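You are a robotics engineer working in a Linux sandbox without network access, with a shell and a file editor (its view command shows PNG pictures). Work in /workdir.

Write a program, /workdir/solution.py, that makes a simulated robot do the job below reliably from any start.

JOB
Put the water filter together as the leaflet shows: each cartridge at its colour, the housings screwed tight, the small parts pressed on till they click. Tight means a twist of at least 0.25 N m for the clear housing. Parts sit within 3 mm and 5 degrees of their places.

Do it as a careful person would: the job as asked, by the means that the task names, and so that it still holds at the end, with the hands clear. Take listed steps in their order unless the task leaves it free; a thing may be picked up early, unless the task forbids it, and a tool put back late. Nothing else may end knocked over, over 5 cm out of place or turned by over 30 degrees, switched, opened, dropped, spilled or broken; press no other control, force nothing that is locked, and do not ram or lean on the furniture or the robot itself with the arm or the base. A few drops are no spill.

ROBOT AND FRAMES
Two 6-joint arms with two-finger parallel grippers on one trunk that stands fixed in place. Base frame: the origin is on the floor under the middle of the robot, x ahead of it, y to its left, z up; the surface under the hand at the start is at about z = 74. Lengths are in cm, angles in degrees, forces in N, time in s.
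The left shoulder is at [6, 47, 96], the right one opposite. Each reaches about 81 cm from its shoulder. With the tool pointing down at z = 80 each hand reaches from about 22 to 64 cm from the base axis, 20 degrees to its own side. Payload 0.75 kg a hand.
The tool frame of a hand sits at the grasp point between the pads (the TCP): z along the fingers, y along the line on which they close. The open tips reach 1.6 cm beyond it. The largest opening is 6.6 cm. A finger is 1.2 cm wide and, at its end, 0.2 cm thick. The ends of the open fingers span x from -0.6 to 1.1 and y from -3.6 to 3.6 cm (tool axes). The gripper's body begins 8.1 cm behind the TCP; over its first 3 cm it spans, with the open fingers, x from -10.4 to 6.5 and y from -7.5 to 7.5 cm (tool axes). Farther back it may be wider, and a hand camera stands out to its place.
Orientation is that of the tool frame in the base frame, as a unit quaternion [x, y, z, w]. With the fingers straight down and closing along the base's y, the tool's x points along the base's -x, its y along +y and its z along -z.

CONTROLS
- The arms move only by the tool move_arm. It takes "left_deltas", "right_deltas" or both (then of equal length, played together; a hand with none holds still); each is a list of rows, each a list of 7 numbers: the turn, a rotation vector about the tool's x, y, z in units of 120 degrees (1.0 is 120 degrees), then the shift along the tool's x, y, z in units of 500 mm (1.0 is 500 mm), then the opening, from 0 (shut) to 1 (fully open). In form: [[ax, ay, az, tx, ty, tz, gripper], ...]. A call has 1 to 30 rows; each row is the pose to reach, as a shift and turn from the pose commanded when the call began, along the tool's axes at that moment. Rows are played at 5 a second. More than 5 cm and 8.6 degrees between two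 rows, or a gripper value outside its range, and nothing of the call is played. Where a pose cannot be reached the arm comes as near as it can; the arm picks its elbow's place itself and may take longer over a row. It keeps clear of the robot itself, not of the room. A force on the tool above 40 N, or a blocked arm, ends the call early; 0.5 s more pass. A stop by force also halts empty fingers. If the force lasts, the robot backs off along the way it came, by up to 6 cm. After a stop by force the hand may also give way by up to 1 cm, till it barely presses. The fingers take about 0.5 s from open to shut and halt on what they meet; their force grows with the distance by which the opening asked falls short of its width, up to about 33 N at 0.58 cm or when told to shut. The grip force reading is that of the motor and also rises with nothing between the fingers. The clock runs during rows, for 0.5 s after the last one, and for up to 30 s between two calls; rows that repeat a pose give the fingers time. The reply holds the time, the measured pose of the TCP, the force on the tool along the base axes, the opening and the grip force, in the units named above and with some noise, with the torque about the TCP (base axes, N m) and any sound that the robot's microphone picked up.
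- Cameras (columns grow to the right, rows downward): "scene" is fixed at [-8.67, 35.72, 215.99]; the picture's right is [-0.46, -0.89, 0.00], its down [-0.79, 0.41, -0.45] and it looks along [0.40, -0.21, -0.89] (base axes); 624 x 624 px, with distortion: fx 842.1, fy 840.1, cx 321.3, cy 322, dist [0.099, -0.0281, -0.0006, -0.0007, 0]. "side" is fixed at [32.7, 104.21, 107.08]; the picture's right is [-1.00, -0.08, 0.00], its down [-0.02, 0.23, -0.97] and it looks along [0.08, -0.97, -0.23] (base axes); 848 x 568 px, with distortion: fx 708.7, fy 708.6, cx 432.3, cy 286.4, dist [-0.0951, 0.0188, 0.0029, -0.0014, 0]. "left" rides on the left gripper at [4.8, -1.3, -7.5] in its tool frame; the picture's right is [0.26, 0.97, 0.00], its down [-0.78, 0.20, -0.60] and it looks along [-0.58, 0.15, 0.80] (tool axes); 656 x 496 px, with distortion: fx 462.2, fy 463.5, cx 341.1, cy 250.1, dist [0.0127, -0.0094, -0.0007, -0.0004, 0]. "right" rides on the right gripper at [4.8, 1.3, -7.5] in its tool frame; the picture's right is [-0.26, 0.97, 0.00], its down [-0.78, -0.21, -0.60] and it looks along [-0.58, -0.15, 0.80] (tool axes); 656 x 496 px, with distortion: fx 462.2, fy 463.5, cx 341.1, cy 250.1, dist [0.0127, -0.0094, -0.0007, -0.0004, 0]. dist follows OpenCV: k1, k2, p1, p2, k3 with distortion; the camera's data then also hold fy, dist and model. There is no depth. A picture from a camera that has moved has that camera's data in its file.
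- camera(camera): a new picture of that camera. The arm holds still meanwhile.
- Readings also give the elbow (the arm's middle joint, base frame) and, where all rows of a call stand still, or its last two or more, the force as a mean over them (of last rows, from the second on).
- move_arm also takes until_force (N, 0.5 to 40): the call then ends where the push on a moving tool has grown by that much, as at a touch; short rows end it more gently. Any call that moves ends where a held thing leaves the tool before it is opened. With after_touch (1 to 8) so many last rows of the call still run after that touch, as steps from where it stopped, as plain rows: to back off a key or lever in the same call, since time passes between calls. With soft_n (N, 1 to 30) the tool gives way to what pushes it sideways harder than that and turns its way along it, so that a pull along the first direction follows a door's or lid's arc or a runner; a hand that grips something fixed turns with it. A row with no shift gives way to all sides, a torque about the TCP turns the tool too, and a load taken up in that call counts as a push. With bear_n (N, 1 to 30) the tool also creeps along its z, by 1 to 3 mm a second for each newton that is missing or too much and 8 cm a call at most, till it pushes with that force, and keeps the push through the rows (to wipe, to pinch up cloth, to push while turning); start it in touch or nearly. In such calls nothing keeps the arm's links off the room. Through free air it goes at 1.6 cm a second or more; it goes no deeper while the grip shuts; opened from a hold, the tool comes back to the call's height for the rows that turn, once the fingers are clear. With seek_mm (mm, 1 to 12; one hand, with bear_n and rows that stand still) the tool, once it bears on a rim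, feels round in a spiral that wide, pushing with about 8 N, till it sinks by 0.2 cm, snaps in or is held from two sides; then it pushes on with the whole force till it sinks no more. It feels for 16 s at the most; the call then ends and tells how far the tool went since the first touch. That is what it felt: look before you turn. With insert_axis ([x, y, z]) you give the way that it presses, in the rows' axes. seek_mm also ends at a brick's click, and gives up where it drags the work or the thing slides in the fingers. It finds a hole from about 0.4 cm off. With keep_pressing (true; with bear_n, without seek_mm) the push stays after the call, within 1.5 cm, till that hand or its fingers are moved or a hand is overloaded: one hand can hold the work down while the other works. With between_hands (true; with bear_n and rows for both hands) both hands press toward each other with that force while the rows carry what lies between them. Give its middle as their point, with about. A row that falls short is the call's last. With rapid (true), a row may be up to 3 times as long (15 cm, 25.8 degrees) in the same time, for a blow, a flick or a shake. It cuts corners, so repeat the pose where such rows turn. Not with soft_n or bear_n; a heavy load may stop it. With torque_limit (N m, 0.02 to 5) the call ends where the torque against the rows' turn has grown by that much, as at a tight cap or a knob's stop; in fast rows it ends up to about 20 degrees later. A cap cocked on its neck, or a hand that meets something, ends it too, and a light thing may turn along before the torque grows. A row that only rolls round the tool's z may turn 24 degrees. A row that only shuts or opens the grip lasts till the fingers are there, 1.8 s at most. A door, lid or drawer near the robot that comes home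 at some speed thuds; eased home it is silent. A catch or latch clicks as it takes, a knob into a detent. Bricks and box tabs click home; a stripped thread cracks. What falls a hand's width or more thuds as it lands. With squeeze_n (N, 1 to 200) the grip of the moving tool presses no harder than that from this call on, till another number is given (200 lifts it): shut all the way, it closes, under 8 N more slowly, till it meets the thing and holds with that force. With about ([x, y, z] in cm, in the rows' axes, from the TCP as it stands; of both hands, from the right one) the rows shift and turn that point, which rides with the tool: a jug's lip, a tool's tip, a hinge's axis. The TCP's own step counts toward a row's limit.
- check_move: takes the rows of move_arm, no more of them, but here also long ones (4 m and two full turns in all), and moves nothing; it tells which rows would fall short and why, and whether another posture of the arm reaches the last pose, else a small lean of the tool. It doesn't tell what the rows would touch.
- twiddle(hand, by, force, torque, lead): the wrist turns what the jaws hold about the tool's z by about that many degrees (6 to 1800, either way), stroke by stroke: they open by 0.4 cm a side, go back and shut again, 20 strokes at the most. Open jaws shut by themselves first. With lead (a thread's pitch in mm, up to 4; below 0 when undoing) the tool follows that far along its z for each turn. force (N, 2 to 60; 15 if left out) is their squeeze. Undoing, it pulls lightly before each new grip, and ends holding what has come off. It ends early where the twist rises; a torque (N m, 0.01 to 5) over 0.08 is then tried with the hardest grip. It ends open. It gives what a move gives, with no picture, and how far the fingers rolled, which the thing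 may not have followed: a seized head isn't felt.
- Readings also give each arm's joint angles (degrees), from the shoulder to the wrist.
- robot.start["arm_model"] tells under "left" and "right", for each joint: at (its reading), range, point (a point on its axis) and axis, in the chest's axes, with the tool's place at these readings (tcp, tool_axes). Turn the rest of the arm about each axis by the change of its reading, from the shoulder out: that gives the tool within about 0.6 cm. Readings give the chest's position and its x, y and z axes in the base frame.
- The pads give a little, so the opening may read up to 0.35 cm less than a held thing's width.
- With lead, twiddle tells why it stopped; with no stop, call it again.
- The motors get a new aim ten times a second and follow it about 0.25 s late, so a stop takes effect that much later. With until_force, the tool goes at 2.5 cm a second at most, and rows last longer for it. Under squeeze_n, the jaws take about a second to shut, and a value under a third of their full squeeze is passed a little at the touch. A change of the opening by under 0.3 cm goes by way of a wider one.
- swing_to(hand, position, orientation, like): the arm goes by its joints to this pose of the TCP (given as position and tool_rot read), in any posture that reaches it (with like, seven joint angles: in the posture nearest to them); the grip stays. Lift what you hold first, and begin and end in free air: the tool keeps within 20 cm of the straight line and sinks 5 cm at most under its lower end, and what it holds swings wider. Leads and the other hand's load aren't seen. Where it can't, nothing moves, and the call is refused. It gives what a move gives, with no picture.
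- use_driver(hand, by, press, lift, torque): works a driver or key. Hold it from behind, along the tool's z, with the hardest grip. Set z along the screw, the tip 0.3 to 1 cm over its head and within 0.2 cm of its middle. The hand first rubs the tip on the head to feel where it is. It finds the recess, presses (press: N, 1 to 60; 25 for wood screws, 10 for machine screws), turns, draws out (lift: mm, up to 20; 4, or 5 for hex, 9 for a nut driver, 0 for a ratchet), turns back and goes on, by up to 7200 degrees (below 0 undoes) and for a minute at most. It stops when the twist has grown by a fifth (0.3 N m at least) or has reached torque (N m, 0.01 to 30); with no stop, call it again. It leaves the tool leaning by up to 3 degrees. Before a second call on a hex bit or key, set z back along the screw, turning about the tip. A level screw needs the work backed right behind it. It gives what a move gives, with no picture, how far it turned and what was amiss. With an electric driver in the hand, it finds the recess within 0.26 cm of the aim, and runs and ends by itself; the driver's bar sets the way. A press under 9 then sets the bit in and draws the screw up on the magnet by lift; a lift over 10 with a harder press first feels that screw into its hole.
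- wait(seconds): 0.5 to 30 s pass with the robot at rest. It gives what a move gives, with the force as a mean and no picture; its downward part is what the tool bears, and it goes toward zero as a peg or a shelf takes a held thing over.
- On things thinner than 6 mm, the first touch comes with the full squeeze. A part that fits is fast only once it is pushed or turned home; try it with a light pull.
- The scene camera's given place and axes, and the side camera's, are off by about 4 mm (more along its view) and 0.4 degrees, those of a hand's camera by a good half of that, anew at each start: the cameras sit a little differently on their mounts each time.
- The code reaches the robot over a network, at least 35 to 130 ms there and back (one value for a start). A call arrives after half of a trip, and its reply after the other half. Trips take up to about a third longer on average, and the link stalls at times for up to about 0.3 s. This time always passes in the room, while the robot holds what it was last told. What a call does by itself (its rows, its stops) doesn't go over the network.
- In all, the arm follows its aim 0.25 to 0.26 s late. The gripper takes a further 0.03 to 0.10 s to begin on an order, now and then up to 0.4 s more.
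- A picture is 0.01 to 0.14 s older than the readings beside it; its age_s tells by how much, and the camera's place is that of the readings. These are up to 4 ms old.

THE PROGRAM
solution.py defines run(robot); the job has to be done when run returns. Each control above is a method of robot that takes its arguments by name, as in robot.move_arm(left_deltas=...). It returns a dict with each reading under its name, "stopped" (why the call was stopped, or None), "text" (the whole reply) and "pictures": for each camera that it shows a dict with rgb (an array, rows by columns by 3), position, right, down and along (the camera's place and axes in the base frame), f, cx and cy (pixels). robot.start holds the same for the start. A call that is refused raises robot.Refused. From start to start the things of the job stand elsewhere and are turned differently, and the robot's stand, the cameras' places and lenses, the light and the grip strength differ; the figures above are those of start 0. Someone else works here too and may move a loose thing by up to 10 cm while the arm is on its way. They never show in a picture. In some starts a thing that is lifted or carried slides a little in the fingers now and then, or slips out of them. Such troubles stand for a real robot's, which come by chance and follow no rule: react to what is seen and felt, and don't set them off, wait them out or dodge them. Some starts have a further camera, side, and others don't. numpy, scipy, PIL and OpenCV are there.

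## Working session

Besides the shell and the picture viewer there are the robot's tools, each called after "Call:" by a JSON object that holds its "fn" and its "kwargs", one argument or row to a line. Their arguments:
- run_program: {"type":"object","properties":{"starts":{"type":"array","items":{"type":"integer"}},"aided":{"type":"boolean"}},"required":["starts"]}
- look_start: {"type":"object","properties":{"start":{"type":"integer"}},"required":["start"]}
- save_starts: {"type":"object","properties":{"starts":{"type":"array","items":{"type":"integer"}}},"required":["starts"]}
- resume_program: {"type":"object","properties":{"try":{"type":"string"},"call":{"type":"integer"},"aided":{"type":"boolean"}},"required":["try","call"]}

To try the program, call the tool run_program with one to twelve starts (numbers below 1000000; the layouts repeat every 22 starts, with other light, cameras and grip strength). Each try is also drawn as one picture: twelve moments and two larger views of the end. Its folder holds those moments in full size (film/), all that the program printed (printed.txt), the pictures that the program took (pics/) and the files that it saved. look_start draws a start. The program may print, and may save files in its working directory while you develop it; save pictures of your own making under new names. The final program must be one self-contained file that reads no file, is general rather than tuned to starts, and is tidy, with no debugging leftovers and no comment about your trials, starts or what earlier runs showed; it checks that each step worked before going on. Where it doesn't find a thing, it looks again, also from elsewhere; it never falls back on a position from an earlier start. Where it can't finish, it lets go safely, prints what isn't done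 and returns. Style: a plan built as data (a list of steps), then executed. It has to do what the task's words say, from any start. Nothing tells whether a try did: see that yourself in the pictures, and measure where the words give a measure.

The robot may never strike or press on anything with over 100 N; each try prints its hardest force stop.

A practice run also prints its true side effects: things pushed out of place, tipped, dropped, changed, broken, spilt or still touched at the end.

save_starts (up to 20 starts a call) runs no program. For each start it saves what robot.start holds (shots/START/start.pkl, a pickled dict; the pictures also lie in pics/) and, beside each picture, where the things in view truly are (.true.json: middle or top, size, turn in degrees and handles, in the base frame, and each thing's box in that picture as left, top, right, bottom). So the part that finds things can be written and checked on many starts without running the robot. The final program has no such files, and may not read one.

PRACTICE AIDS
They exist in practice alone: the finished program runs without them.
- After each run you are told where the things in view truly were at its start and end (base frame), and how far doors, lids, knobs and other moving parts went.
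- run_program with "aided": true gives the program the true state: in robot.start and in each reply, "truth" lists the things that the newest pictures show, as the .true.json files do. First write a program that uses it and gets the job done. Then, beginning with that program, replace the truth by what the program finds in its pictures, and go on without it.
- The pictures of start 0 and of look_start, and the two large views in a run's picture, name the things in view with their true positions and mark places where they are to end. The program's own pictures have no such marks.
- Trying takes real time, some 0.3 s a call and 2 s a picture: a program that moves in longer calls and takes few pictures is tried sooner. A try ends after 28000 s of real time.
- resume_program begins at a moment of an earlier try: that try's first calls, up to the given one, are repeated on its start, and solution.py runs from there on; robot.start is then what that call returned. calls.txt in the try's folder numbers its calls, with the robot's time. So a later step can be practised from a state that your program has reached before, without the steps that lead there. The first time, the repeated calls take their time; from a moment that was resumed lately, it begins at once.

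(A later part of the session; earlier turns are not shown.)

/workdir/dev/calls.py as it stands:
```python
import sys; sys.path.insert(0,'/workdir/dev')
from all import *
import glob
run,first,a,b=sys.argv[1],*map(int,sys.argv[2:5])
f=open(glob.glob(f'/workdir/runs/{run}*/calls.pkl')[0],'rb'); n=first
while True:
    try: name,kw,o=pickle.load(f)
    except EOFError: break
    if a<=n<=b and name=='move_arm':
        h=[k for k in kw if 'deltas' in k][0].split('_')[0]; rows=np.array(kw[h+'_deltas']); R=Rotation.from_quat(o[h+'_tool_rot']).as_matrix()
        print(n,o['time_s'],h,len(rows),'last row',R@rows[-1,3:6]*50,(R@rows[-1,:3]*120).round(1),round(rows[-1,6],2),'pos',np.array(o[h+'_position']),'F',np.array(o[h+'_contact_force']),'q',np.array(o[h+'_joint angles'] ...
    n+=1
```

Call:
{"fn": "run_program", "kwargs": {
  "starts": [106,108,109,97,90,91,93,92,99,104]
}}

```text
start 106: the program ran to its end; ended at 1623 s after 1005 calls; force stops 0; side effects: none; picture: runs/030_start106/film.png
truly, at the start (base frame, cm): filter base middle [56.1, -13.5, 76.7], turned -89.0 degrees; red seal middle [56.2, 19.5, 75.8], turned 116.0 degrees; sediment cartridge middle [34.9, 3.1, 77.9], turned -108.0 degrees; blue end cap middle [29.8, 13.9, 75.1], turned 90.0 degrees; red seal middle [64.3, 23.5, 75.8], turned 116.0 degrees; carbon cartridge middle [44.0, 12.3, 77.9], turned 123.0 degrees; blue end cap middle [37.3, -7.3, 75.1], turned 126.0 degrees; red seal middle [72.4, 27.4, 75.8], turned 116.0 degrees; mineral cartridge middle [57.3, 9.0, 77.9], turned 167.0 degrees; blue end cap middle [26.4, -0.6, 75.1], turned -171.0 degrees; clear housing middle [40.1, -44.0, 78.8], turned -34.0 degrees; clear housing middle [50.4, -37.0, 78.8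], turned 78.0 degrees; clear housing middle [71.8, -41.0, 78.8], turned -58.0 degrees; swan neck spout middle [39.4, -22.4, 81.8], turned 92.0 degrees; flow knob middle [62.5, -48.2, 75.2], turned -35.0 degrees; green inlet elbow middle [62.4, -36.8, 75.5], turned -19.0 degrees
truly, at the end (base frame, cm): filter base middle [56.2, -13.3, 76.7], turned -90.0 degrees; red seal middle [58.7, -9.9, 77.8], turned -23.0 degrees; sediment cartridge middle [58.7, -1.3, 81.5], turned -48.0 degrees; blue end cap middle [58.8, -9.8, 85.7], turned 50.0 degrees; red seal middle [58.8, -18.3, 77.8], turned 144.0 degrees; carbon cartridge middle [58.8, -9.8, 81.5], turned 84.0 degrees; blue end cap middle [58.7, -1.4, 85.7], turned -145.0 degrees; red seal middle [58.6, -1.2, 77.8], turned 136.0 degrees; mineral cartridge middle [58.9, -18.3, 81.5], turned -134.0 degrees; blue end cap middle [58.9, -18.3, 85.7], turned 19.0 degrees; clear housing middle [58.8, -18.3, 82.8], turned 78.0 degrees; clear housing middle [58.7, -9.8, 82.8], turned -171.0 degrees; clear housing middle [58.6, -1.3, 82.8], turned -31.0 degrees; swan neck spout middle [59.4, -29.1, 85.4], turned -89.0 degrees; flow knob middle [52.3, -26.9, 78.9], turned -173.0 degrees; green inlet elbow middle [51.7, 1.1, 79.2], turned 104.0 degrees

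start 108: the program ran to its end; ended at 1615 s after 987 calls; force stops 0; side effects: none; picture: runs/030_start108/film.png
truly, at the start (base frame, cm): filter base middle [59.4, -12.2, 76.7], turned -94.0 degrees; red seal middle [50.5, 27.6, 75.8], turned 81.0 degrees; sediment cartridge middle [38.0, 9.6, 77.9], turned 93.0 degrees; blue end cap middle [35.8, 2.1, 75.1], turned 112.0 degrees; red seal middle [59.4, 26.3, 75.8], turned 81.0 degrees; carbon cartridge middle [47.8, 12.3, 77.9], turned -133.0 degrees; blue end cap middle [34.9, 22.7, 75.1], turned 77.0 degrees; red seal middle [68.3, 24.9, 75.8], turned 81.0 degrees; mineral cartridge middle [65.9, 9.5, 77.9], turned 6.0 degrees; blue end cap middle [45.8, -24.1, 75.1], turned 97.0 degrees; clear housing middle [31.4, -34.5, 78.8], turned 172.0 degrees; clear housing middle [42.7, -31.6, 78.8], turned -150.0 degrees; clear housing middle [76.7, -35.1, 78.8], turned -153.0 degrees; swan neck spout middle [59.7, -49.0, 81.8], turned 168.0 degrees; flow knob middle [45.1, -15.2, 75.2], turned -120.0 degrees; green inlet elbow middle [33.9, -17.1, 75.5], turned -140.0 degrees
truly, at the end (base frame, cm): filter base middle [56.0, -13.3, 76.7], turned -89.0 degrees; red seal middle [58.3, -1.3, 77.8], turned 142.0 degrees; sediment cartridge middle [58.4, -1.3, 81.5], turned 87.0 degrees; blue end cap middle [58.4, -1.4, 85.7], turned 172.0 degrees; red seal middle [58.5, -9.8, 77.8], turned -42.0 degrees; carbon cartridge middle [58.5, -9.8, 81.5], turned 158.0 degrees; blue end cap middle [58.7, -18.3, 85.7], turned -103.0 degrees; red seal middle [58.6, -18.3, 77.8], turned -141.0 degrees; mineral cartridge middle [58.6, -18.3, 81.5], turned -167.0 degrees; blue end cap middle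 [58.5, -9.8, 85.7], turned -162.0 degrees; clear housing middle [58.6, -18.3, 82.8], turned -103.0 degrees; clear housing middle [58.4, -9.8, 82.8], turned -45.0 degrees; clear housing middle [58.3, -1.3, 82.8], turned -120.0 degrees; swan neck spout middle [59.1, -29.1, 85.4], turned -91.0 degrees; flow knob middle [52.2, -26.9, 78.9], turned -69.0 degrees; green inlet elbow middle [51.2, 2.2, 79.2], turned -91.0 degrees

start 109: the program ran to its end; ended at 1616 s after 1025 calls; force stops 0; side effects: none; picture: runs/030_start109/film.png
truly, at the start (base frame, cm): filter base middle [57.3, 9.0, 76.7], turned -90.0 degrees; red seal middle [39.9, 44.0, 75.8], turned 97.0 degrees; sediment cartridge middle [25.1, 23.0, 77.9], turned 100.0 degrees; blue end cap middle [33.4, 24.5, 75.1], turned -40.0 degrees; red seal middle [48.8, 45.1, 75.8], turned 97.0 degrees; carbon cartridge middle [53.0, 33.9, 77.9], turned 79.0 degrees; blue end cap middle [44.5, -3.7, 75.1], turned -144.0 degrees; red seal middle [57.8, 46.1, 75.8], turned 97.0 degrees; mineral cartridge middle [74.3, 32.6, 77.9], turned 2.0 degrees; blue end cap middle [43.9, 5.1, 75.1], turned -132.0 degrees; clear housing middle [44.1, -18.8, 78.8], turned 6.0 degrees; clear housing middle [54.0, -13.9, 78.8], turned 82.0 degrees; clear housing middle [65.9, -19.2, 78.8], turned -47.0 degrees; swan neck spout middle [52.8, -25.7, 81.8], turned 74.0 degrees; flow knob middle [35.3, 4.4, 75.2], turned -50.0 degrees; green inlet elbow middle [34.5, -25.1, 75.5], turned -151.0 degrees
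truly, at the end (base frame, cm): filter base middle [57.3, 9.0, 76.7], turned -90.0 degrees; red seal middle [59.8, 4.0, 77.8], turned 154.0 degrees; sediment cartridge middle [59.8, 21.1, 81.5], turned -141.0 degrees; blue end cap middle [59.7, 21.1, 85.7], turned 69.0 degrees; red seal middle [59.8, 12.5, 77.8], turned 168.0 degrees; carbon cartridge middle [59.8, 12.6, 81.5], turned -171.0 degrees; blue end cap middle [59.8, 4.1, 85.7], turned -123.0 degrees; red seal middle [59.9, 20.9, 77.8], turned 157.0 degrees; mineral cartridge middle [59.8, 4.1, 81.5], turned -8.0 degrees; blue end cap middle [59.7, 12.6, 85.7], turned -111.0 degrees; clear housing middle [59.8, 4.0, 82.8], turned 123.0 degrees; clear housing middle [59.8, 12.5, 82.8], turned 165.0 degrees; clear housing middle [59.8, 21.0, 82.8], turned 163.0 degrees; swan neck spout middle [60.2, -6.8, 85.4], turned -91.0 degrees; flow knob middle [53.3, -4.5, 78.9], turned -69.0 degrees; green inlet elbow middle [52.7, 24.6, 79.2], turned -91.0 degrees

start 97: the program ran to its end; ended at 1678 s after 1055 calls; force stops 0; side effects: none; picture: runs/030_start97/film.png
truly, at the start (base frame, cm): filter base middle [64.7, -12.1, 76.7], turned -90.0 degrees; red seal middle [52.6, 23.0, 75.8], turned 100.0 degrees; sediment cartridge middle [30.0, 0.2, 77.9], turned 80.0 degrees; blue end cap middle [52.4, -32.8, 75.1], turned -91.0 degrees; red seal middle [61.5, 24.5, 75.8], turned 100.0 degrees; carbon cartridge middle [58.5, 12.9, 77.9], turned -145.0 degrees; blue end cap middle [33.4, 10.4, 75.1], turned 32.0 degrees; red seal middle [70.4, 26.0, 75.8], turned 100.0 degrees; mineral cartridge middle [65.9, 12.3, 77.9], turned -90.0 degrees; blue end cap middle [38.9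, -0.6, 75.1], turned -103.0 degrees; clear housing middle [38.2, -31.9, 78.8], turned 154.0 degrees; clear housing middle [52.1, -47.7, 78.8], turned -20.0 degrees; clear housing middle [63.2, -38.2, 78.8], turned -40.0 degrees; swan neck spout middle [40.3, -43.7, 81.8], turned 102.0 degrees; flow knob middle [51.7, -20.1, 75.2], turned 85.0 degrees; green inlet elbow middle [40.8, -9.8, 75.5], turned 92.0 degrees
truly, at the end (base frame, cm): filter base middle [59.0, -16.2, 76.7], turned -89.0 degrees; red seal middle [61.3, -4.2, 77.8], turned -22.0 degrees; sediment cartridge middle [61.4, -4.1, 81.5], turned -30.0 degrees; blue end cap middle [61.7, -21.2, 85.7], turned 150.0 degrees; red seal middle [61.4, -12.7, 77.8], turned -6.0 degrees; carbon cartridge middle [61.6, -12.7, 81.5], turned 34.0 degrees; blue end cap middle [61.6, -12.7, 85.7], turned -7.0 degrees; red seal middle [61.6, -21.2, 77.8], turned 15.0 degrees; mineral cartridge middle [61.7, -21.2, 81.5], turned 78.0 degrees; blue end cap middle [61.5, -4.1, 85.7], turned 169.0 degrees; clear housing middle [61.5, -12.6, 82.8], turned -115.0 degrees; clear housing middle [61.4, -4.1, 82.8], turned 88.0 degrees; clear housing middle [61.6, -21.1, 82.8], turned -29.0 degrees; swan neck spout middle [62.4, -32.0, 85.4], turned -86.0 degrees; flow knob middle [55.2, -29.7, 78.9], turned 66.0 degrees; green inlet elbow middle [54.2, -0.7, 79.2], turned -91.0 degrees
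Trying again: the blue end cap is not where it was.

start 90: the program ran to its end; ended at 284 s after 189 calls; force stops 1, the hardest at 40 N; side effects: filter seal1 is still touched; picture: runs/030_start90/film.png
truly, at the start (base frame, cm): filter base middle [60.6, 8.5, 76.7], turned 92.0 degrees; red seal middle [43.5, 42.7, 75.8], turned 95.0 degrees; sediment cartridge middle [38.2, 27.2, 77.9], turned -34.0 degrees; blue end cap middle [71.7, 38.2, 75.1], turned 18.0 degrees; red seal middle [52.5, 43.5, 75.8], turned 95.0 degrees; carbon cartridge middle [49.6, 30.6, 77.9], turned 111.0 degrees; blue end cap middle [44.8, 12.8, 75.2], turned -169.0 degrees; red seal middle [61.4, 44.3, 75.8], turned 95.0 degrees; mineral cartridge middle [60.6, 32.7, 77.9], turned 157.0 degrees; blue end cap middle [43.7, -16.2, 75.1], turned -64.0 degrees; clear housing middle [48.0, -25.5, 78.8], turned -67.0 degrees; clear housing middle [55.4, -14.3, 78.8], turned 92.0 degrees; clear housing middle [61.1, -24.8, 78.8], turned -169.0 degrees; swan neck spout middle [45.2, 2.5, 81.8], turned 134.0 degrees; flow knob middle [68.4, -18.2, 75.2], turned 112.0 degrees; green inlet elbow middle [44.2, -7.8, 75.5], turned 180.0 degrees
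truly, at the end (base frame, cm): filter base middle [60.4, 8.4, 76.7], turned 92.0 degrees; red seal middle [43.5, 42.7, 75.8], turned 95.0 degrees; sediment cartridge middle [38.2, 27.2, 77.9], turned -34.0 degrees; blue end cap middle [71.7, 38.2, 75.1], turned 18.0 degrees; red seal middle [8.7, -20.7, 102.4], turned -149.0 degrees; carbon cartridge middle [49.6, 30.6, 77.9], turned 111.0 degrees; blue end cap middle [44.8, 12.8, 75.2], turned -169.0 degrees; red seal middle [61.5, 44.3, 75.8], turned 95.0 degrees; mineral cartridge middle [60.6, 32.7, 77.9], turned 157.0 degrees; blue end cap middle [40.5, -18.0, 75.2], turned -67.0 degrees; clear housing middle [48.0, -25.5, 78.8], turned -67.0 degrees; clear housing middle [47.6, -14.0, 76.9], turned 27.0 degrees; clear housing middle [61.1, -24.8, 78.8], turned -169.0 degrees; swan neck spout middle [45.2, 2.5, 81.8], turned 134.0 degrees; flow knob middle [68.4, -18.2, 75.2], turned 112.0 degrees; green inlet elbow middle [44.2, -7.8, 75.5], turned 180.0 degrees
Trying again: the arm was stopped.
Trying again: the red seal sits amiss.
Trying again: the fingers did not close well on the red seal.
Trying again: the arm was stopped.
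Trying again: there is no place for the red seal.
Trying again: there is no place for the red seal.
Trying again: there is no place for the red seal.
Trying again: there is no place for the red seal.
Trying again: there is no place for the red seal.
Trying again: there is no place for the red seal.
Trying again: there is no place for the red seal.
Trying again: there is no place for the red seal.
Giving up: it failed too often. Not done: red seal, red seal, red seal, white cartridge, black cartridge, orange cartridge, blue end cap, blue end cap, blue end cap, clear housing, clear housing, clear housing, green elbow, yellow drain cap, black knob, chrome spout
Trying again: there is no place for the red seal.
Trying again: there is no place for the red seal.
Trying again: there is no place for the red seal.
Trying again: there is no place for the red seal.

start 91: the program ran to its end; ended at 2735 s after 1665 calls; force stops 0; side effects: none; picture: runs/030_start91/film.png
truly, at the start (base frame, cm): filter base middle [60.0, 10.2, 76.7], turned 88.0 degrees; red seal middle [47.9, 45.4, 75.8], turned 99.0 degrees; sediment cartridge middle [35.6, 22.1, 77.9], turned 91.0 degrees; blue end cap middle [48.1, -4.3, 75.1], turned 84.0 degrees; red seal middle [56.8, 46.8, 75.8], turned 99.0 degrees; carbon cartridge middle [51.4, 32.0, 77.9], turned 90.0 degrees; blue end cap middle [41.3, 30.6, 75.1], turned 130.0 degrees; red seal middle [65.7, 48.2, 75.8], turned 99.0 degrees; mineral cartridge middle [61.7, 32.7, 77.9], turned 73.0 degrees; blue end cap middle [39.7, 3.5, 75.1], turned 116.0 degrees; clear housing middle [34.4, -16.4, 78.8], turned 86.0 degrees; clear housing middle [53.7, -15.0, 78.8], turned 97.0 degrees; clear housing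 middle [65.6, -25.5, 78.8], turned -40.0 degrees; swan neck spout middle [67.2, -14.6, 81.8], turned -116.0 degrees; flow knob middle [41.2, -3.2, 75.2], turned -112.0 degrees; green inlet elbow middle [37.9, 11.8, 75.5], turned 75.0 degrees
truly, at the end (base frame, cm): filter base middle [56.3, 12.8, 76.7], turned 101.0 degrees; red seal middle [52.9, 17.3, 77.8], turned -134.0 degrees; sediment cartridge middle [56.1, 0.6, 81.5], turned 16.0 degrees; blue end cap middle [54.6, 8.9, 85.7], turned 92.0 degrees; red seal middle [56.0, 0.6, 77.8], turned 177.0 degrees; carbon cartridge middle [54.5, 8.9, 81.5], turned -30.0 degrees; blue end cap middle [53.0, 17.2, 85.7], turned 31.0 degrees; red seal middle [54.5, 8.9, 77.8], turned 130.0 degrees; mineral cartridge middle [53.0, 17.3, 81.5], turned 63.0 degrees; blue end cap middle [56.0, 0.5, 85.7], turned 57.0 degrees; clear housing middle [56.0, 0.6, 82.8], turned -27.0 degrees; clear housing middle [54.4, 8.9, 82.8], turned -164.0 degrees; clear housing middle [52.9, 17.3, 82.8], turned 43.0 degrees; swan neck spout middle [50.4, 27.8, 85.4], turned 101.0 degrees; flow knob middle [57.7, 26.8, 78.9], turned -128.0 degrees; green inlet elbow middle [63.7, -1.6, 79.2], turned 102.0 degrees
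Trying again: the arm was stopped.
Trying again: something has been moved.
Trying again: no hand can bring the black knob there.
Trying again: the black knob does not go on.
Trying again: the black knob does not go on.
Trying again: the black knob is not where it was.
Trying again: the black knob is not where it was.
Trying again: the black knob is not where it was.
Trying again: the black knob is not where it was.

start 93: the program ran to its end; ended at 1931 s after 1124 calls; force stops 0; side effects: none; picture: runs/030_start93/film.png
truly, at the start (base frame, cm): filter base middle [61.4, 11.6, 76.7], turned 91.0 degrees; red seal middle [54.9, 47.2, 75.8], turned 74.0 degrees; sediment cartridge middle [34.9, 26.8, 77.9], turned 93.0 degrees; blue end cap middle [42.7, 28.0, 75.2], turned -170.0 degrees; red seal middle [63.5, 44.7, 75.8], turned 74.0 degrees; carbon cartridge middle [55.4, 33.2, 77.9], turned -84.0 degrees; blue end cap middle [41.2, 43.0, 75.1], turned 160.0 degrees; red seal middle [72.1, 42.1, 75.8], turned 74.0 degrees; mineral cartridge middle [74.3, 33.6, 77.9], turned 116.0 degrees; blue end cap middle [46.9, -1.4, 75.1], turned 44.0 degrees; clear housing middle [45.9, -9.7, 78.8], turned 60.0 degrees; clear housing middle [61.0, -13.5, 78.8], turned 122.0 degrees; clear housing middle [53.3, -22.5, 78.8], turned 176.0 degrees; swan neck spout middle [39.2, -30.5, 81.8], turned 177.0 degrees; flow knob middle [35.1, 15.8, 75.2], turned 73.0 degrees; green inlet elbow middle [44.3, 6.0, 75.5], turned -84.0 degrees
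truly, at the end (base frame, cm): filter base middle [56.8, 11.7, 76.7], turned 98.0 degrees; red seal middle [56.1, -0.6, 77.8], turned 150.0 degrees; sediment cartridge middle [56.2, -0.6, 81.5], turned -165.0 degrees; blue end cap middle [56.2, -0.6, 85.7], turned 55.0 degrees; red seal middle [54.9, 7.8, 77.8], turned 130.0 degrees; carbon cartridge middle [54.9, 7.8, 81.5], turned 6.0 degrees; blue end cap middle [53.7, 16.2, 85.7], turned -113.0 degrees; red seal middle [53.7, 16.2, 77.8], turned 62.0 degrees; mineral cartridge middle [53.7, 16.2, 81.5], turned 102.0 degrees; blue end cap middle [55.0, 7.8, 85.7], turned 142.0 degrees; clear housing middle [56.1, -0.6, 82.8], turned 140.0 degrees; clear housing middle [54.9, 7.8, 82.8], turned 161.0 degrees; clear housing middle [53.6, 16.2, 82.8], turned -133.0 degrees; swan neck spout middle [51.5, 26.9, 85.4], turned 99.0 degrees; flow knob middle [58.8, 25.6, 78.9], turned -165.0 degrees; green inlet elbow middle [63.6, -3.1, 79.2], turned 100.0 degrees
Trying again: the blue end cap is not where it was.
Trying again: a pose is out of reach.

start 92: the program ran to its end; ended at 1631 s after 998 calls; force stops 0; side effects: none; picture: runs/030_start92/film.png
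truly, at the start (base frame, cm): filter base middle [56.7, 8.8, 76.7], turned -90.0 degrees; red seal middle [53.1, 44.0, 75.8], turned 106.0 degrees; sediment cartridge middle [35.6, 40.6, 77.9], turned -68.0 degrees; blue end cap middle [28.2, 1.9, 75.1], turned 3.0 degrees; red seal middle [61.8, 46.5, 75.8], turned 106.0 degrees; carbon cartridge middle [37.8, 28.4, 77.9], turned 161.0 degrees; blue end cap middle [50.3, 32.9, 75.1], turned 22.0 degrees; red seal middle [70.4, 48.9, 75.8], turned 106.0 degrees; mineral cartridge middle [64.2, 33.9, 77.9], turned 169.0 degrees; blue end cap middle [36.4, 15.0, 75.1], turned -70.0 degrees; clear housing middle [46.6, -18.9, 78.8], turned -73.0 degrees; clear housing middle [44.6, -4.4, 78.8], turned -93.0 degrees; clear housing middle [66.9, -18.9, 78.8], turned 70.0 degrees; swan neck spout middle [34.0, -13.9, 81.8], turned -127.0 degrees; flow knob middle [31.7, -30.9, 75.2], turned -169.0 degrees; green inlet elbow middle [58.3, -21.7, 75.5], turned 41.0 degrees
truly, at the end (base frame, cm): filter base middle [56.8, 8.8, 76.7], turned -91.0 degrees; red seal middle [59.4, 20.7, 77.8], turned -10.0 degrees; sediment cartridge middle [59.4, 20.8, 81.5], turned 1.0 degrees; blue end cap middle [59.3, 12.4, 85.7], turned 143.0 degrees; red seal middle [59.3, 12.4, 77.8], turned 160.0 degrees; carbon cartridge middle [59.3, 12.3, 81.5], turned -113.0 degrees; blue end cap middle [59.2, 3.9, 85.7], turned 102.0 degrees; red seal middle [59.2, 3.9, 77.8], turned 112.0 degrees; mineral cartridge middle [59.2, 3.8, 81.5], turned 158.0 degrees; blue end cap middle [59.4, 20.9, 85.7], turned 59.0 degrees; clear housing middle [59.3, 12.3, 82.8], turned -159.0 degrees; clear housing middle [59.2, 3.8, 82.8], turned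 -71.0 degrees; clear housing middle [59.4, 20.8, 82.8], turned -117.0 degrees; swan neck spout middle [59.6, -7.1, 85.4], turned -92.0 degrees; flow knob middle [52.6, -4.7, 78.9], turned -66.0 degrees; green inlet elbow middle [52.3, 24.4, 79.2], turned -91.0 degrees

start 99: the program ran to its end; ended at 1955 s after 1249 calls; force stops 0; side effects: none; picture: runs/030_start99/film.png
truly, at the start (base frame, cm): filter base middle [65.7, 15.9, 76.7], turned -94.0 degrees; red seal middle [44.6, 51.8, 75.8], turned 77.0 degrees; sediment cartridge middle [37.7, 31.0, 77.9], turned 67.0 degrees; blue end cap middle [43.2, 8.0, 75.1], turned 89.0 degrees; red seal middle [53.4, 49.8, 75.8], turned 77.0 degrees; carbon cartridge middle [57.9, 37.9, 77.9], turned 66.0 degrees; blue end cap middle [42.0, 18.0, 75.1], turned 170.0 degrees; red seal middle [62.2, 47.9, 75.8], turned 77.0 degrees; mineral cartridge middle [69.4, 38.8, 77.9], turned -145.0 degrees; blue end cap middle [48.8, 37.0, 75.1], turned 155.0 degrees; clear housing middle [55.0, -20.0, 78.8], turned 104.0 degrees; clear housing middle [58.8, -10.5, 78.8], turned 90.0 degrees; clear housing middle [65.4, -19.0, 78.8], turned -20.0 degrees; swan neck spout middle [29.3, -2.5, 81.8], turned -112.0 degrees; flow knob middle [49.8, 7.2, 75.2], turned 25.0 degrees; green inlet elbow middle [36.2, 16.4, 75.5], turned 170.0 degrees
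truly, at the end (base frame, cm): filter base middle [63.5, 17.2, 76.7], turned -98.0 degrees; red seal middle [66.4, 20.4, 77.8], turned 152.0 degrees; sediment cartridge middle [67.5, 28.8, 81.5], turned -170.0 degrees; blue end cap middle [67.5, 28.7, 85.7], turned 18.0 degrees; red seal middle [65.3, 12.0, 77.8], turned 171.0 degrees; carbon cartridge middle [66.4, 20.4, 81.5], turned -61.0 degrees; blue end cap middle [65.3, 12.0, 85.7], turned -58.0 degrees; red seal middle [67.5, 28.8, 77.8], turned 120.0 degrees; mineral cartridge middle [65.3, 12.0, 81.5], turned -162.0 degrees; blue end cap middle [66.4, 20.5, 85.7], turned -102.0 degrees; clear housing middle [65.3, 12.0, 82.8], turned -152.0 degrees; clear housing middle [66.4, 20.4, 82.8], turned 153.0 degrees; clear housing middle [67.6, 28.8, 82.8], turned 76.0 degrees; swan neck spout middle [64.4, 1.2, 85.4], turned -97.0 degrees; flow knob middle [57.7, 4.4, 78.9], turned -43.0 degrees; green inlet elbow middle [61.0, 33.3, 79.2], turned -97.0 degrees
Trying again: the arm was stopped.
Trying again: the base is not where it was.
Trying again: the chrome spout does not go on.

start 104: the program ran to its end; ended at 1767 s after 1097 calls; force stops 0; side effects: none; picture: runs/030_start104/film.png
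truly, at the start (base frame, cm): filter base middle [59.1, -9.6, 76.7], turned -97.0 degrees; red seal middle [45.0, 23.4, 75.8], turned 91.0 degrees; sediment cartridge middle [50.9, 15.4, 77.9], turned 81.0 degrees; blue end cap middle [55.1, 31.6, 75.1], turned 145.0 degrees; red seal middle [54.0, 23.5, 75.8], turned 91.0 degrees; carbon cartridge middle [63.8, 13.0, 77.9], turned 97.0 degrees; blue end cap middle [33.9, 16.4, 75.1], turned -38.0 degrees; red seal middle [63.0, 23.6, 75.8], turned 91.0 degrees; mineral cartridge middle [73.5, 17.7, 77.9], turned 159.0 degrees; blue end cap middle [33.6, -6.7, 75.1], turned 131.0 degrees; clear housing middle [39.5, -22.5, 78.8], turned -109.0 degrees; clear housing middle [50.5, -37.9, 78.8], turned 5.0 degrees; clear housing middle [64.0, -36.8, 78.8], turned -15.0 degrees; swan neck spout middle [25.2, -36.2, 81.8], turned 172.0 degrees; flow knob middle [42.9, 15.8, 75.2], turned 161.0 degrees; green inlet elbow middle [43.3, -34.1, 75.5], turned -145.0 degrees
truly, at the end (base frame, cm): filter base middle [57.5, -8.9, 76.7], turned -91.0 degrees; red seal middle [59.9, -14.0, 77.8], turned 146.0 degrees; sediment cartridge middle [60.3, 3.1, 81.5], turned 62.0 degrees; blue end cap middle [60.0, -13.9, 85.7], turned -55.0 degrees; red seal middle [60.0, -5.5, 77.8], turned 88.0 degrees; carbon cartridge middle [60.1, -5.5, 81.5], turned -4.0 degrees; blue end cap middle [60.4, 3.0, 85.7], turned 82.0 degrees; red seal middle [60.2, 3.1, 77.8], turned 123.0 degrees; mineral cartridge middle [60.0, -14.0, 81.5], turned -22.0 degrees; blue end cap middle [60.2, -5.4, 85.7], turned -130.0 degrees; clear housing middle [60.1, -5.4, 82.8], turned 8.0 degrees; clear housing middle [60.2, 3.1, 82.8], turned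 132.0 degrees; clear housing middle [59.9, -13.9, 82.8], turned 0.0 degrees; swan neck spout middle [60.1, -24.8, 85.4], turned -93.0 degrees; flow knob middle [53.2, -22.3, 78.9], turned -139.0 degrees; green inlet elbow middle [52.8, 5.8, 79.2], turned 45.0 degrees
```

```bash
cd /workdir; for s in 106 104; do echo "#### $s"; grep -n "found green" runs/030_start$s/log.txt; sed -n '/checkpoint.*elbow/,/checkpoint.*drain/p' runs/030_start$s/log.txt | cut -c1-190; done
```

```text
#### 106
15:  40 found green elbow 0.48 ([62.47 -37.40 74.08] [0.00 0.00 1.00] -50.00)
== checkpoint 808 t=1306.5 real=1952 ('elbow', 'green', (-15.0, -4.6), 180) mem=318 cpu=102
== checkpoint 808 t=1306.5 real=1953 ('elbow', 'green', (-15.0, -4.6), 180) mem=318 cpu=103
 808 pick green elbow [62.47 -37.40 74.08] right 1.80 34 30 6.19 False
 814 locate green elbow [0.08 -0.03 -0.05] [-0.00 0.00 22.26] 0.57 0.48 1.00
 815 pick green elbow [62.55 -37.43 74.03] right 1.80 26 20 5.46 False
 818 locate green elbow [0.01 -0.01 0.02] [-0.00 0.00 24.58] 0.59 0.50 1.00
 819 pick green elbow [62.55 -37.44 74.05] right 1.80 26 10 5.24 False
 822 locate green elbow [0.01 -0.01 -0.01] [-0.00 0.00 0.21] 0.57 0.49 1.00
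 826 locate green elbow [-0.00 0.02 -0.03] [-0.00 -0.00 -1.07] 0.55 0.55 1.00
 829 at grasp [0.03 -0.06 0.01] [-0.18 -0.14 -0.08] [-2.80 -0.60 1.40] 1.00
 830 closed 2.25 2.34 [-0.03 -0.02 0.03] [-0.15 -0.05 -0.23]
 832 in hand [-0.04 -0.03 0.00] [0.39 -0.00 0.80] 0.50 1
 832 next stop 5.24 [30.50 5.50 74.08] False
 835 in hand [0.00 0.00 -0.02] [-0.19 0.00 -0.38] 0.49 1
 838 set down [-0.14 0.20 0.09] [1.20 -1.60 5.50]
 841 pick green elbow [30.36 5.70 74.08] left 1.80 26 200 0.16 True
 846 base [-0.11 0.13 -0.04] -0.17 0.64
 850 locate green elbow [-0.02 0.13 -0.05] [-0.00 0.00 -15.52] 0.59 0.51 1.00
 851 pick green elbow [30.34 5.83 74.03] left 1.80 26 200 0.38 True
 854 locate green elbow [0.02 0.01 0.00] [-0.00 0.00 -11.37] 0.60 0.60 1.00
 855 pick green elbow [30.36 5.84 74.03] left 1.80 26 200 0.89 True
 858 locate green elbow [-0.04 -0.01 0.03] [-0.00 0.00 -13.57] 0.59 0.52 1.00
 859 pick green elbow [30.33 5.83 74.06] left 1.80 26 200 2.14 True
 862 locate green elbow [0.01 -0.01 -0.03] [-0.00 0.00 8.07] 0.59 0.60 1.00
 866 locate green elbow [-0.00 0.03 0.02] [-0.00 -0.00 5.84] 0.50 0.47 1.00
 869 at grasp [-0.06 0.01 -0.02] [0.18 0.37 -0.26] [0.40 -0.90 1.20] 0.88
 870 closed 2.25 2.34 [-0.04 0.00 0.02] [0.17 0.26 -0.32]
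 872 in hand [-0.08 0.01 0.01] [0.27 -0.00 0.56] 0.47 1
 872 next stop 0.03 [51.33 1.38 77.73] True
 875 in hand [-0.00 -0.00 0.01] [0.56 -0.00 1.16] 0.42 1
 881 offer [0.00 0.00 0.00] [0.02 -0.02 0.53] 1.10 [0.80 -0.70 1.30]
   [883 t=1441.6] heard: snap
 883 press 4 [-0.01 0.01 -0.03] [2.90 -4.30 3.90] snap
 890 base [0.02 -0.04 -0.01] -0.08 0.65
 890 seated green elbow [0.00 -0.03 -0.03] [-0.00 0.00 -2.94] 0.57 0.49
== checkpoint 890 t=1451.1 real=2153 ('drain cap', 'yellow', (0.8, -4.8), 0) mem=318 cpu=140
#### 104
15:  40 found green elbow 0.50 ([42.67 -34.25 74.00] [0.00 0.00 1.00] -90.00)
== checkpoint 933 t=1520.7 real=2212 ('elbow', 'green', (-15.0, -4.6), 180) mem=310 cpu=117
== checkpoint 933 t=1520.7 real=2212 ('elbow', 'green', (-15.0, -4.6), 180) mem=310 cpu=117
 933 pick green elbow [42.67 -34.25 74.00] right 2.30 41 330 4.59 True
 939 locate green elbow [0.04 -0.25 0.03] [0.00 0.00 19.51] 0.61 0.58 1.00
 940 pick green elbow [42.71 -34.50 74.03] right 1.80 41 330 1.81 True
 943 locate green elbow [-0.01 0.02 0.00] [0.00 0.00 9.70] 0.63 0.50 1.00
 944 pick green elbow [42.69 -34.48 74.03] right 1.80 41 330 1.71 True
 947 locate green elbow [-0.00 -0.00 -0.01] [0.00 0.00 1.93] 0.60 0.56 1.00
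 951 locate green elbow [0.02 -0.01 0.01] [0.00 -0.00 -2.30] 0.47 0.51 1.00
 955 at grasp [-0.08 -0.05 -0.02] [-0.21 0.09 -0.20] [1.10 0.60 -0.20] 0.85
 956 closed 2.25 2.34 [-0.00 0.14 0.16] [0.02 0.08 0.23]
 958 in hand [0.30 -0.01 -0.24] [0.15 -0.00 0.17] 0.52 1
 958 next stop 1.29 [53.05 6.27 77.72] True
 962 in hand [0.01 0.00 -0.01] [-0.36 0.00 -0.41] 0.54 1
 967 offer [0.00 0.00 0.00] [0.11 0.10 0.79] 1.10 [-1.20 -0.40 1.20]
 969 press 4 [0.03 -0.01 0.07] [6.30 7.40 3.40] 
   [970 t=1585.5] heard: snap
 970 press 8 [-0.05 -0.01 -0.03] [11.80 12.90 6.70] snap
   [971 t=1587.1] heard: pop
   [972 t=1588.4] heard: snap
 977 base [-0.15 0.00 0.01] -0.26 0.66
 977 seated green elbow [0.03 -0.01 0.01] [-0.00 -0.00 1.25] 0.61 0.51
== checkpoint 977 t=1593.8 real=2311 ('drain cap', 'yellow', (0.8, -4.8), 0) mem=310 cpu=133
```

```bash
cd /workdir; cut -c1-200 runs/030_start90/log.txt | head -90
```

```text
  44 survey 0.33 0.76 [60.35 8.71 77.67] 92.31 ([-1.28 0.06 0.03 4.34 0.74 -0.11] [0.39 -0.20 0.23 -0.50 -0.03 -0.43])
  44 found red seal 0.64 ([61.07 44.67 75.67] [0.00 0.00 1.00] 0.00)
  44 found red seal 0.63 ([43.05 43.10 75.67] [0.00 0.00 1.00] 0.00)
  44 found red seal 0.56 ([52.15 43.63 75.67] [0.00 0.00 1.00] 0.00)
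  44 found orange cartridge 0.72 ([60.35 32.95 74.07] [0.00 0.00 1.00] 0.00)
  44 found black cartridge 0.83 ([49.33 30.85 74.07] [0.00 0.00 1.00] 0.00)
  44 found white cartridge 0.51 ([37.95 27.35 74.07] [0.00 0.00 1.00] 0.00)
  44 found clear housing 0.74 ([47.92 -25.32 74.07] [0.00 0.00 1.00] 0.00)
  44 found clear housing 0.71 ([55.27 -14.12 74.07] [0.00 0.00 1.00] 0.00)
  44 found clear housing 0.68 ([60.87 -24.62 74.07] [0.00 0.00 1.00] 0.00)
  44 found blue end cap 0.74 ([43.55 -16.22 74.07] [0.00 0.00 1.00] 0.00)
  44 found blue end cap 0.73 ([71.38 38.55 74.07] [0.00 0.00 1.00] 0.00)
  44 found blue end cap 0.60 ([44.60 13.00 74.07] [0.00 0.00 1.00] 0.00)
  44 found yellow drain cap 0.80 ([35.33 -4.48 74.07] [0.00 0.00 1.00] 0.00)
  44 found green elbow 0.70 ([43.38 -7.65 74.07] [0.00 0.00 1.00] 0.00)
  44 found black knob 0.64 ([68.23 -17.98 74.07] [0.00 0.00 1.00] 0.00)
  44 found chrome spout 0.32 ([46.70 1.10 74.07] [0.00 0.00 1.00] 135.00)
== checkpoint 44 t=58.7 real=86 ('seal', 'red', (-12.0, 2.5), 0) mem=335 cpu=12
  44 early ()
== checkpoint 44 t=58.7 real=89 ('seal', 'red', (-12.0, 2.5), 0) mem=335 cpu=15
  44 pick red seal [52.15 43.63 75.67] left 0.19 55 250 7.37 True
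  48 base [-0.02 0.00 0.10] -0.27 0.74
  50 locate red seal [-0.09 0.18 -0.07] [-0.00 0.00 0.00] 0.70 0.83 1.00
  54 locate red seal [0.08 -0.01 -0.05] [0.00 -0.00 0.00] 0.79 0.75 1.00
  57 at grasp [-0.09 -0.04 -0.03] [-0.62 0.46 0.21] [5.80 1.40 -1.90] 0.98
  58 closed 5.78 5.86 [-0.09 -0.03 -0.05] [-0.54 0.45 0.16]
  60 in hand [-0.17 0.03 -0.11] [-5.61 0.99 0.82] 0.80 1
  60 next stop 4.21 [58.26 -3.36 77.77] True
   [64 t=111.4] stopped in row 2 (left hand): the held thing left the tool; the commanded pose is now the measured one
  64 TROUBLE the arm was stopped
  74 base [-0.08 0.01 0.03] 0.02 0.68
  74 seated red seal [-0.10 -0.02 1.02] [0.05 2.77 0.00] 0.56 0.29
  74 TROUBLE the red seal sits amiss
  79 pick red seal [58.20 -3.45 78.82] right 0.19 34 310 2.64 True
  83 base [0.04 -0.10 -0.07] 0.42 0.72
  87 locate red seal [-0.42 -0.21 0.06] [1.27 -3.72 0.00] 0.46 0.48 0.93
  91 locate red seal [-0.36 -0.28 -0.04] [1.07 -3.75 0.00] 0.43 0.50 0.79
  96 at grasp [0.02 -0.93 -1.31] [0.41 2.33 -2.35] [0.20 3.40 15.60] 0.79
  97 closed 0.00 5.86 [0.60 -1.53 -1.14] [-0.95 1.18 -1.27]
  97 TROUBLE the fingers did not close well on the red seal
 102 found clear housing 0.53 ([49.82 -17.80 76.94] [-0.50 0.87 0.00] 120.00)
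 102 found blue end cap 0.70 ([40.95 -17.13 74.38] [-0.48 -0.28 0.83] -150.00)
 102 pick red seal [57.42 -3.95 78.85] right 0.19 26 310 2.06 True
 106 any slant 0.71
 106 locate red seal [0.98 0.45 -1.14] [6.04 5.00 -91.75] 0.71 0.88 0.64
 107 pick red seal [58.40 -3.50 77.71] right 0.19 34 40 3.08 True
 111 locate red seal [-0.01 0.01 -0.00] [0.17 0.32 -0.00] 0.79 0.95 0.68
 115 locate red seal [0.00 0.01 -0.01] [0.78 -0.68 -0.00] 0.80 0.86 0.68
   [117 t=200.6] stops so far: 1, the hardest at 40 N | stopped in row 5 (right hand): the force on the tool passed its limit at 40 N (the readings are from after the stop); the commanded pose is now 
 117 TROUBLE the arm was stopped
   [118 t=201.6] stops so far: 1, the hardest at 40 N
   [119 t=202.4] stops so far: 1, the hardest at 40 N
   [120 t=203.8] stops so far: 1, the hardest at 40 N
   [121 t=208.9] stops so far: 1, the hardest at 40 N
   [122 t=209.8] stops so far: 1, the hardest at 40 N
 123 pick red seal [58.39 -3.47 77.69] right 0.19 41 50 3.53 True
   [124 t=215.2] stops so far: 1, the hardest at 40 N
   [126 t=217.6] stops so far: 1, the hardest at 40 N
 127 locate red seal [0.08 0.02 0.02] [-0.93 0.09 -0.00] 0.74 0.93 0.68
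   [129 t=219.1] stops so far: 1, the hardest at 40 N
   [130 t=222.6] stops so far: 1, the hardest at 40 N
 131 locate red seal [0.00 0.00 -0.02] [0.62 -0.38 0.00] 0.72 0.85 0.61
   [132 t=223.8] stops so far: 1, the hardest at 40 N
   [133 t=225.7] stops so far: 1, the hardest at 40 N
   [134 t=226.7] stops so far: 1, the hardest at 40 N
   [135 t=227.7] stops so far: 1, the hardest at 40 N
 136 at grasp [-0.12 -0.09 -0.11] [-0.51 0.23 0.01] [0.60 -2.10 6.00] 1.00
   [137 t=229.4] stops so far: 1, the hardest at 40 N
 137 closed 5.80 5.86 [-0.06 -0.11 -0.09] [-0.50 -0.06 0.70]
   [138 t=231.1] stops so far: 1, the hardest at 40 N
   [140 t=233.0] stops so far: 1, the hardest at 40 N
 141 in hand [-0.36 -0.02 0.27] [4.65 22.84 0.56] 0.77 2
 141 TROUBLE there is no place for the red seal
   [142 t=236.3] stops so far: 1, the hardest at 40 N
   [143 t=237.5] stops so far: 1, the hardest at 40 N
   [144 t=242.7] stops so far: 1, the hardest at 40 N
 145 TROUBLE there is no place for the red seal
   [146 t=243.8] stops so far: 1, the hardest at 40 N
   [147 t=245.0] stops so far: 1, the hardest at 40 N
   [148 t=246.1] stops so far: 1, the hardest at 40 N
 149 TROUBLE there is no place for the red seal
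   [150 t=247.4] stops so far: 1, the hardest at 40 N
   [151 t=248.7] stops so far: 1, the hardest at 40 N
   [152 t=249.7] stops so far: 1, the hardest at 40 N
 153 TROUBLE there is no place for the red seal
   [154 t=250.8] stops so far: 1, the hardest at 40 N
   [155 t=252.1] stops so far: 1, the hardest at 40 N
   [156 t=253.1] stops so far: 1, the hardest at 40 N
 157 TROUBLE there is no place for the red seal
   [158 t=254.2] stops so far: 1, the hardest at 40 N
```

```bash
cd /workdir; ls runs/030_start90/ | head -50; python dev/calls.py 030_start90 0 60 120 | cut -c1-260; cat dev/sh.py; sed -n 1,200p dev/hook.py
```

```text
calls.pkl
calls.txt
ck_169.pkl
ck_44.pkl
film
film.png
log.txt
pics
printed.txt
solution.py
v0050_locate.jpg
v0054_locate.jpg
v0060_held.jpg
v0072_seated.jpg
v0074_seated.jpg
v0087_locate.jpg
v0091_locate.jpg
v0106_locate.jpg
v0111_locate.jpg
v0115_locate.jpg
v0127_locate.jpg
v0131_locate.jpg
v0141_held.jpg
w0046.pkl
w0048.pkl
w0050.pkl
w0054.pkl
w0057.pkl
w0060.pkl
w0063.pkl
w0072.pkl
w0074.pkl
w0081.pkl
w0083.pkl
w0085.pkl
w0087.pkl
w0091.pkl
w0096.pkl
w0104.pkl
w0106.pkl
w0109.pkl
w0111.pkl
w0115.pkl
w0125.pkl
w0127.pkl
w0131.pkl
w0136.pkl
w0139.pkl
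w0141.pkl
61 109.3 left 26 last row [ 38.1  -28.11  -0.7 ] [-3.6 10.  47. ] 0.0 pos [58.92 -2.13 83.15] F [-4.8  3.   1.6] q [ 37.  61.   0.  52.  61.  25. -66.]  
64 111.4 left 2 last row [-0.23 -0.26  3.75] [-0.5 -1.  -0.2] 0.0 pos [58.95 -2.21 84.9 ] F [-1.2  0.7  0.6] q [ 37.  59.   0.  52.  59.  26. -63.]  stopped in row 2 (left hand): the held t
65 112.5 left 2 last row [-0.18  0.11 -0.83] [ 0.4  0.6 -0.1] 0.0 pos [58.93 -2.04 84.34] F [ 0.3 -0.5  1.3] q [ 37.  59.   0.  52.  58.  26. -62.]  
66 113.5 left 1 last row [0. 0. 0.] [0. 0. 0.] 0.18 pos [58.86 -2.01 84.03] F [-0.6  0.8  1.2] q [ 37.  60.   0.  52.  59.  26. -63.]  
67 115.2 left 5 last row [-1.01  3.06  3.82] [-0.5 -1.2  0.7] 0.18 pos [57.55  1.01 85.75] F [ 3.8 -2.8 -2.3] q [ 35.  51.   0.  66.  68.  25. -73.]  
68 120.2 left 21 last row [-31.88   9.94  43.62] [ 54.3  19.4 -27.1] 0.18 pos [  8.08  19.42 101.  ] F [ 0.2 -2.7  0.6] q [ 82. -15.   0. 116.   5.  79.  -1.]  
71 124.5 left 12 last row [31.66 17.51 -2.4 ] [-11.5  -4.7  65.7] 1.0 pos [37.96 -0.39 95.28] F [-3.8  4.7 -0.6] q [57. 39.  0. 52. -3. 79. 39.]  
73 128.6 left 16 last row [15.72 -3.93 -4.22] [ -2.1  -4.2 -49.5] 1.0 pos [50.75  8.72 90.34] F [ 0.5 -0.8  1.6] q [ 37.  44.   0.  53.  11.  72. -34.]  
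75 130.2 left 1 last row [ 0.05 -0.07  0.45] [-0.1 -0.6 -0.2] 1.0 pos [50.68  8.76 90.31] F [-4.8  3.3 -1.1] q [ 37.  44.   0.  54.  11.  72. -34.]  
76 131.0 left 1 last row [0. 0. 0.] [0. 0. 0.] 1.0 pos [50.69  8.76 90.32] F [-5.1  3.5 -1.3] q [ 37.  44.   0.  53.  11.  72. -34.]  
77 132.5 left 4 last row [-0.08  0.78  5.63] [-1.1 -1.5 -0.2] 1.0 pos [50.42  9.52 94.25] F [-0.4 -0.5 -1.9] q [ 37.  41.   0.  52.  10.  76. -33.]  
78 135.9 left 14 last row [-38.22  17.88  13.57] [ 14.3   7.  -13.9] 1.0 pos [  8.11  19.71 101.23] F [ 1.1 -2.8  0.5] q [ 82. -16.   0. 116.   4.  79.  -0.]  
80 141.1 right 14 last row [ 36.85 -21.99  -7.95] [ 21.3 -14.9 -54.6] 1.0 pos [46.98 -7.7  84.32] F [-2.8 -2.2  0.4] q [ 46.  36.   0.  82. -10.  40.  24.]  
82 145.3 right 17 last row [13.15  2.77  5.8 ] [-11.6   5.7  60.3] 1.0 pos [ 55.11 -18.15  90.97] F [1.6 0.  1.8] q [ 27.  43.   0.  53.  11.  78. -65.]  
84 146.9 right 2 last row [ 0.39 -0.26  2.29] [ 0.6 -1.1 -0.4] 1.0 pos [ 55.14 -18.42  91.63] F [-2.5 -2.  -2.1] q [ 26.  43.   0.  52.  11.  80. -64.]  
86 150.0 right 11 last row [ 6.44 12.3  -4.63] [  0.1   1.8 -59.7] 1.0 pos [48.21 -6.56 87.91] F [0.6 1.4 1. ] q [45. 44.  0. 58. -2. 66. 16.]  
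89 151.2 right 1 last row [0. 0. 0.] [0. 0. 0.] 1.0 pos [48.21 -6.57 87.89] F [ 1.5  0.3 -0.2] q [45. 44.  0. 58. -3. 66. 16.]  
90 153.1 right 6 last row [ 8.6   3.27 -1.55] [ 10.3 -21.4  12. ] 1.0 pos [55.93 -5.43 83.46] F [0.5 1.1 1.5] q [40. 47.  0. 68. -4. 30.  2.]  
92 154.4 right 2 last row [-0.15  0.52  0.93] [ 2.2 -5.   0.2] 1.0 pos [55.81 -5.42 82.22] F [ 4.5  4.2 -2.3] q [ 41.  47.   0.  72. -10.  22.   7.]  
93 156.2 right 6 last row [ 1.69  0.72 -3.84] [-0.8  1.  -0.4] 1.0 pos [57.49 -3.72 81.43] F [-4.3 -1.3  9.3] q [41. 52.  0. 64. -9. 23.  4.]  
94 157.3 right 2 last row [-0.27 -0.61 -1.18] [-0.5  1.4 -1. ] 1.0 pos [57.32 -3.5  81.34] F [ 1.1  2.8 13. ] q [41. 52.  0. 64. -9. 23.  4.]  
95 158.3 right 2 last row [ 0.07 -0.5  -0.67] [-0.3  0.8 -0.9] 1.0 pos [57.32 -3.47 81.25] F [ 0.2  3.4 15.6] q [ 42.  52.   0.  64. -10.  23.   4.]  
97 159.7 right 1 last row [0. 0. 0.] [0. 0. 0.] 0.0 pos [56.74 -2.87 81.09] F [ 0.8  5.7 14.3] q [ 42.  52.   0.  64. -10.  23.   6.]  
98 161.6 right 6 last row [-0.68  1.75  1.67] [ 1.3 -1.5  1.4] 0.0 pos [56.41 -2.7  80.8 ] F [-2.2 -1.2  9.4] q [ 42.  52.   0.  64. -10.  23.   8.]  
99 163.7 right 1 last row [0. 0. 0.] [0. 0. 0.] 0.18 pos [56.45 -2.58 80.88] F [-0.2 -0.2  1. ] q [ 42.  52.   0.  64. -10.  22.   8.]  
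100 165.4 right 5 last row [-2.01 -1.19  4.48] [ 0.9 -1.   0.2] 0.18 pos [54.6  -5.07 82.78] F [ 4.5  3.9 -1.8] q [ 42.  45.   0.  75. -11.  21.  10.]  
101 170.3 right 21 last row [-19.54 -18.84  42.87] [-36.3  25.1  37.5] 0.18 pos [  9.05 -20.28 100.45] F [ 0.7 -0.5  1.5] q [ 83. -15.   0. 117.   1.  80.   2.]  
103 179.7 right 15 last row [ 41.67 -19.24 -12.38] [ 10.8  -7.3 -44.2] 1.0 pos [51.6  -8.08 83.17] F [-3.8 -3.7  0.7] q [40. 52.  0. 52.  0. 66.  4.]  
105 182.5 right 10 last row [ 6.43  0.75 -1.41] [12.6 -5.1 49.5] 1.0 pos [ 56.02 -12.61  81.77] F [-4.9 -3.3  1.6] q [ 28.  55.   0.  51.  24.  65. -67.]  
108 192.1 right 4 last row [-0.62 -4.61 10.28] [-11.8  -0.7   0.4] 1.0 pos [ 55.22 -19.04  89.67] F [ 2.1  1.1 -1. ] q [ 26.  45.   0.  52.  11.  79. -63.]  
110 194.7 right 9 last row [ 3.71 11.33 -4.27] [ -1.   -0.5 -49.7] 1.0 pos [48.97 -8.95 85.6 ] F [ 3.7  2.9 -0.8] q [42. 43.  0. 63.  0. 63.  4.]  
113 196.0 right 1 last row [0. 0. 0.] [0. 0. 0.] 1.0 pos [48.97 -8.96 85.62] F [ 2.6  3.2 -0.9] q [42. 43.  0. 63.  0. 63.  4.]  
114 197.8 right 5 last row [ 8.85  3.68 -2.38] [ 12.9 -15.9  -0.5] 1.0 pos [56.62 -5.98 81.47] F [-1.2 -1.7  1.5] q [39. 51.  0. 62.  1. 35.  2.]  
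116 199.1 right 2 last row [ 0.12  0.6  -0.88] [ 0.8 -0.7  0.3] 1.0 pos [56.8  -5.7  80.46] F [-4.4 -3.5  1.3] q [39. 52.  0. 62.  1. 32.  1.]  
117 200.6 right 5 last row [ 1.24  0.95 -2.54] [-0.3  0.   0.1] 1.0 pos [57.92 -4.93 79.53] F [0.8 0.  3.7] q [39. 56.  0. 57.  1. 34.  3.]  stopped in row 5 (right hand): the force
118 201.6 right 2 last row [-0.21 -0.18 -0.77] [-0.5  0.6 -0. ] 1.0 pos [57.89 -4.95 79.52] F [1.3 1.2 4.6] q [39. 56.  0. 57.  1. 34.  2.]  
119 202.4 right 1 last row [0. 0. 0.] [0. 0. 0.] 1.0 pos [57.87 -4.96 79.54] F [0.7 0.5 3.8] q [39. 56.  0. 57.  1. 34.  2.]  
120 203.8 right 4 last row [-1.41 -1.17  4.86] [ 0.9 -1.1 -0. ] 1.0 pos [56.08 -6.37 82.5 ] F [ 4.8  3.6 -1.9] q [39. 48.  0. 66.  1. 33.  3.]  
import sys,cv2,numpy as np,glob
# usage: sh.py cols scale files...
cols,sc=int(sys.argv[1]),float(sys.argv[2]); ims=[]
for f in sys.argv[3:]:
    im=cv2.resize(cv2.imread(f),(int(656*sc),int(496*sc)),interpolation=cv2.INTER_AREA if sc<1 else cv2.INTER_CUBIC)
    cv2.putText(im,f.split('/')[-1][:-4],(5,15),0,.5,(0,255,255),1); ims.append(im)
while len(ims)%cols: ims.append(ims[0]*0)
cv2.imwrite('/workdir/pics/s.png',np.vstack([np.hstack(ims[i:i+cols]) for i in range(0,len(ims),cols)]))
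# development only: logs every call of the robot
import pickle,time,glob,io,os,numpy as np
_f=open('log.txt','w'); T0=time.time()
np.set_printoptions(precision=2,suppress=True,linewidth=220)
def say(*a): print(*a,file=_f,flush=True)
class Spy:
    def __init__(s,r): s._r=r; s.start=r.start; s.Refused=r.Refused; s.n=0; s.t=r.start.get('time_s',0); s.last=r.start; s.truth=r.start.get('truth'); s.out=open('calls.pkl','wb'); s.keep('start',{},r.start)
    def keep(s,name,kw,o):
        pickle.dump((name,kw,{k:({c:{a:b for a,b in d.items() if a!='rgb'} for c,d in v.items()} if k=='pictures' else v) for k,v in o.items()}),s.out); s.out.flush()
    def __getattr__(s,name):
        f=getattr(s._r,name)
        def g(**kw):
            o=f(**kw); s.n+=1; s.keep(name,kw,o); s.t=o.get('time_s',s.t); s.last=o; s.truth=o.get('truth',s.truth)
            extra=[l for l in o['text'].split('\n') if not l.startswith(('left_','right_','chest','time_s','truth')) and 'joints allow' not in l]
            if extra and name!='camera': say(f'   [{s.n} t={s.t}]',' | '.join(extra)[:400])
            return o
        return g
class _P(pickle.Pickler):
    def persistent_id(s,o): return 'robot' if isinstance(o,Spy) else None
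def checkpoint(robot,state,name=''):
    with open(f'ck_{robot.n}.pkl','wb') as f: _P(f).dump(state)
    say(f'== checkpoint {robot.n} t={robot.t} real={time.time()-T0:.0f} {name}')
def restore(robot,run,n):
    class U(pickle.Unpickler):
        def persistent_load(s,i): return robot
    robot.n=n
    return U(open(f'/workdir/runs/{run}/ck_{n}.pkl','rb')).load()
```

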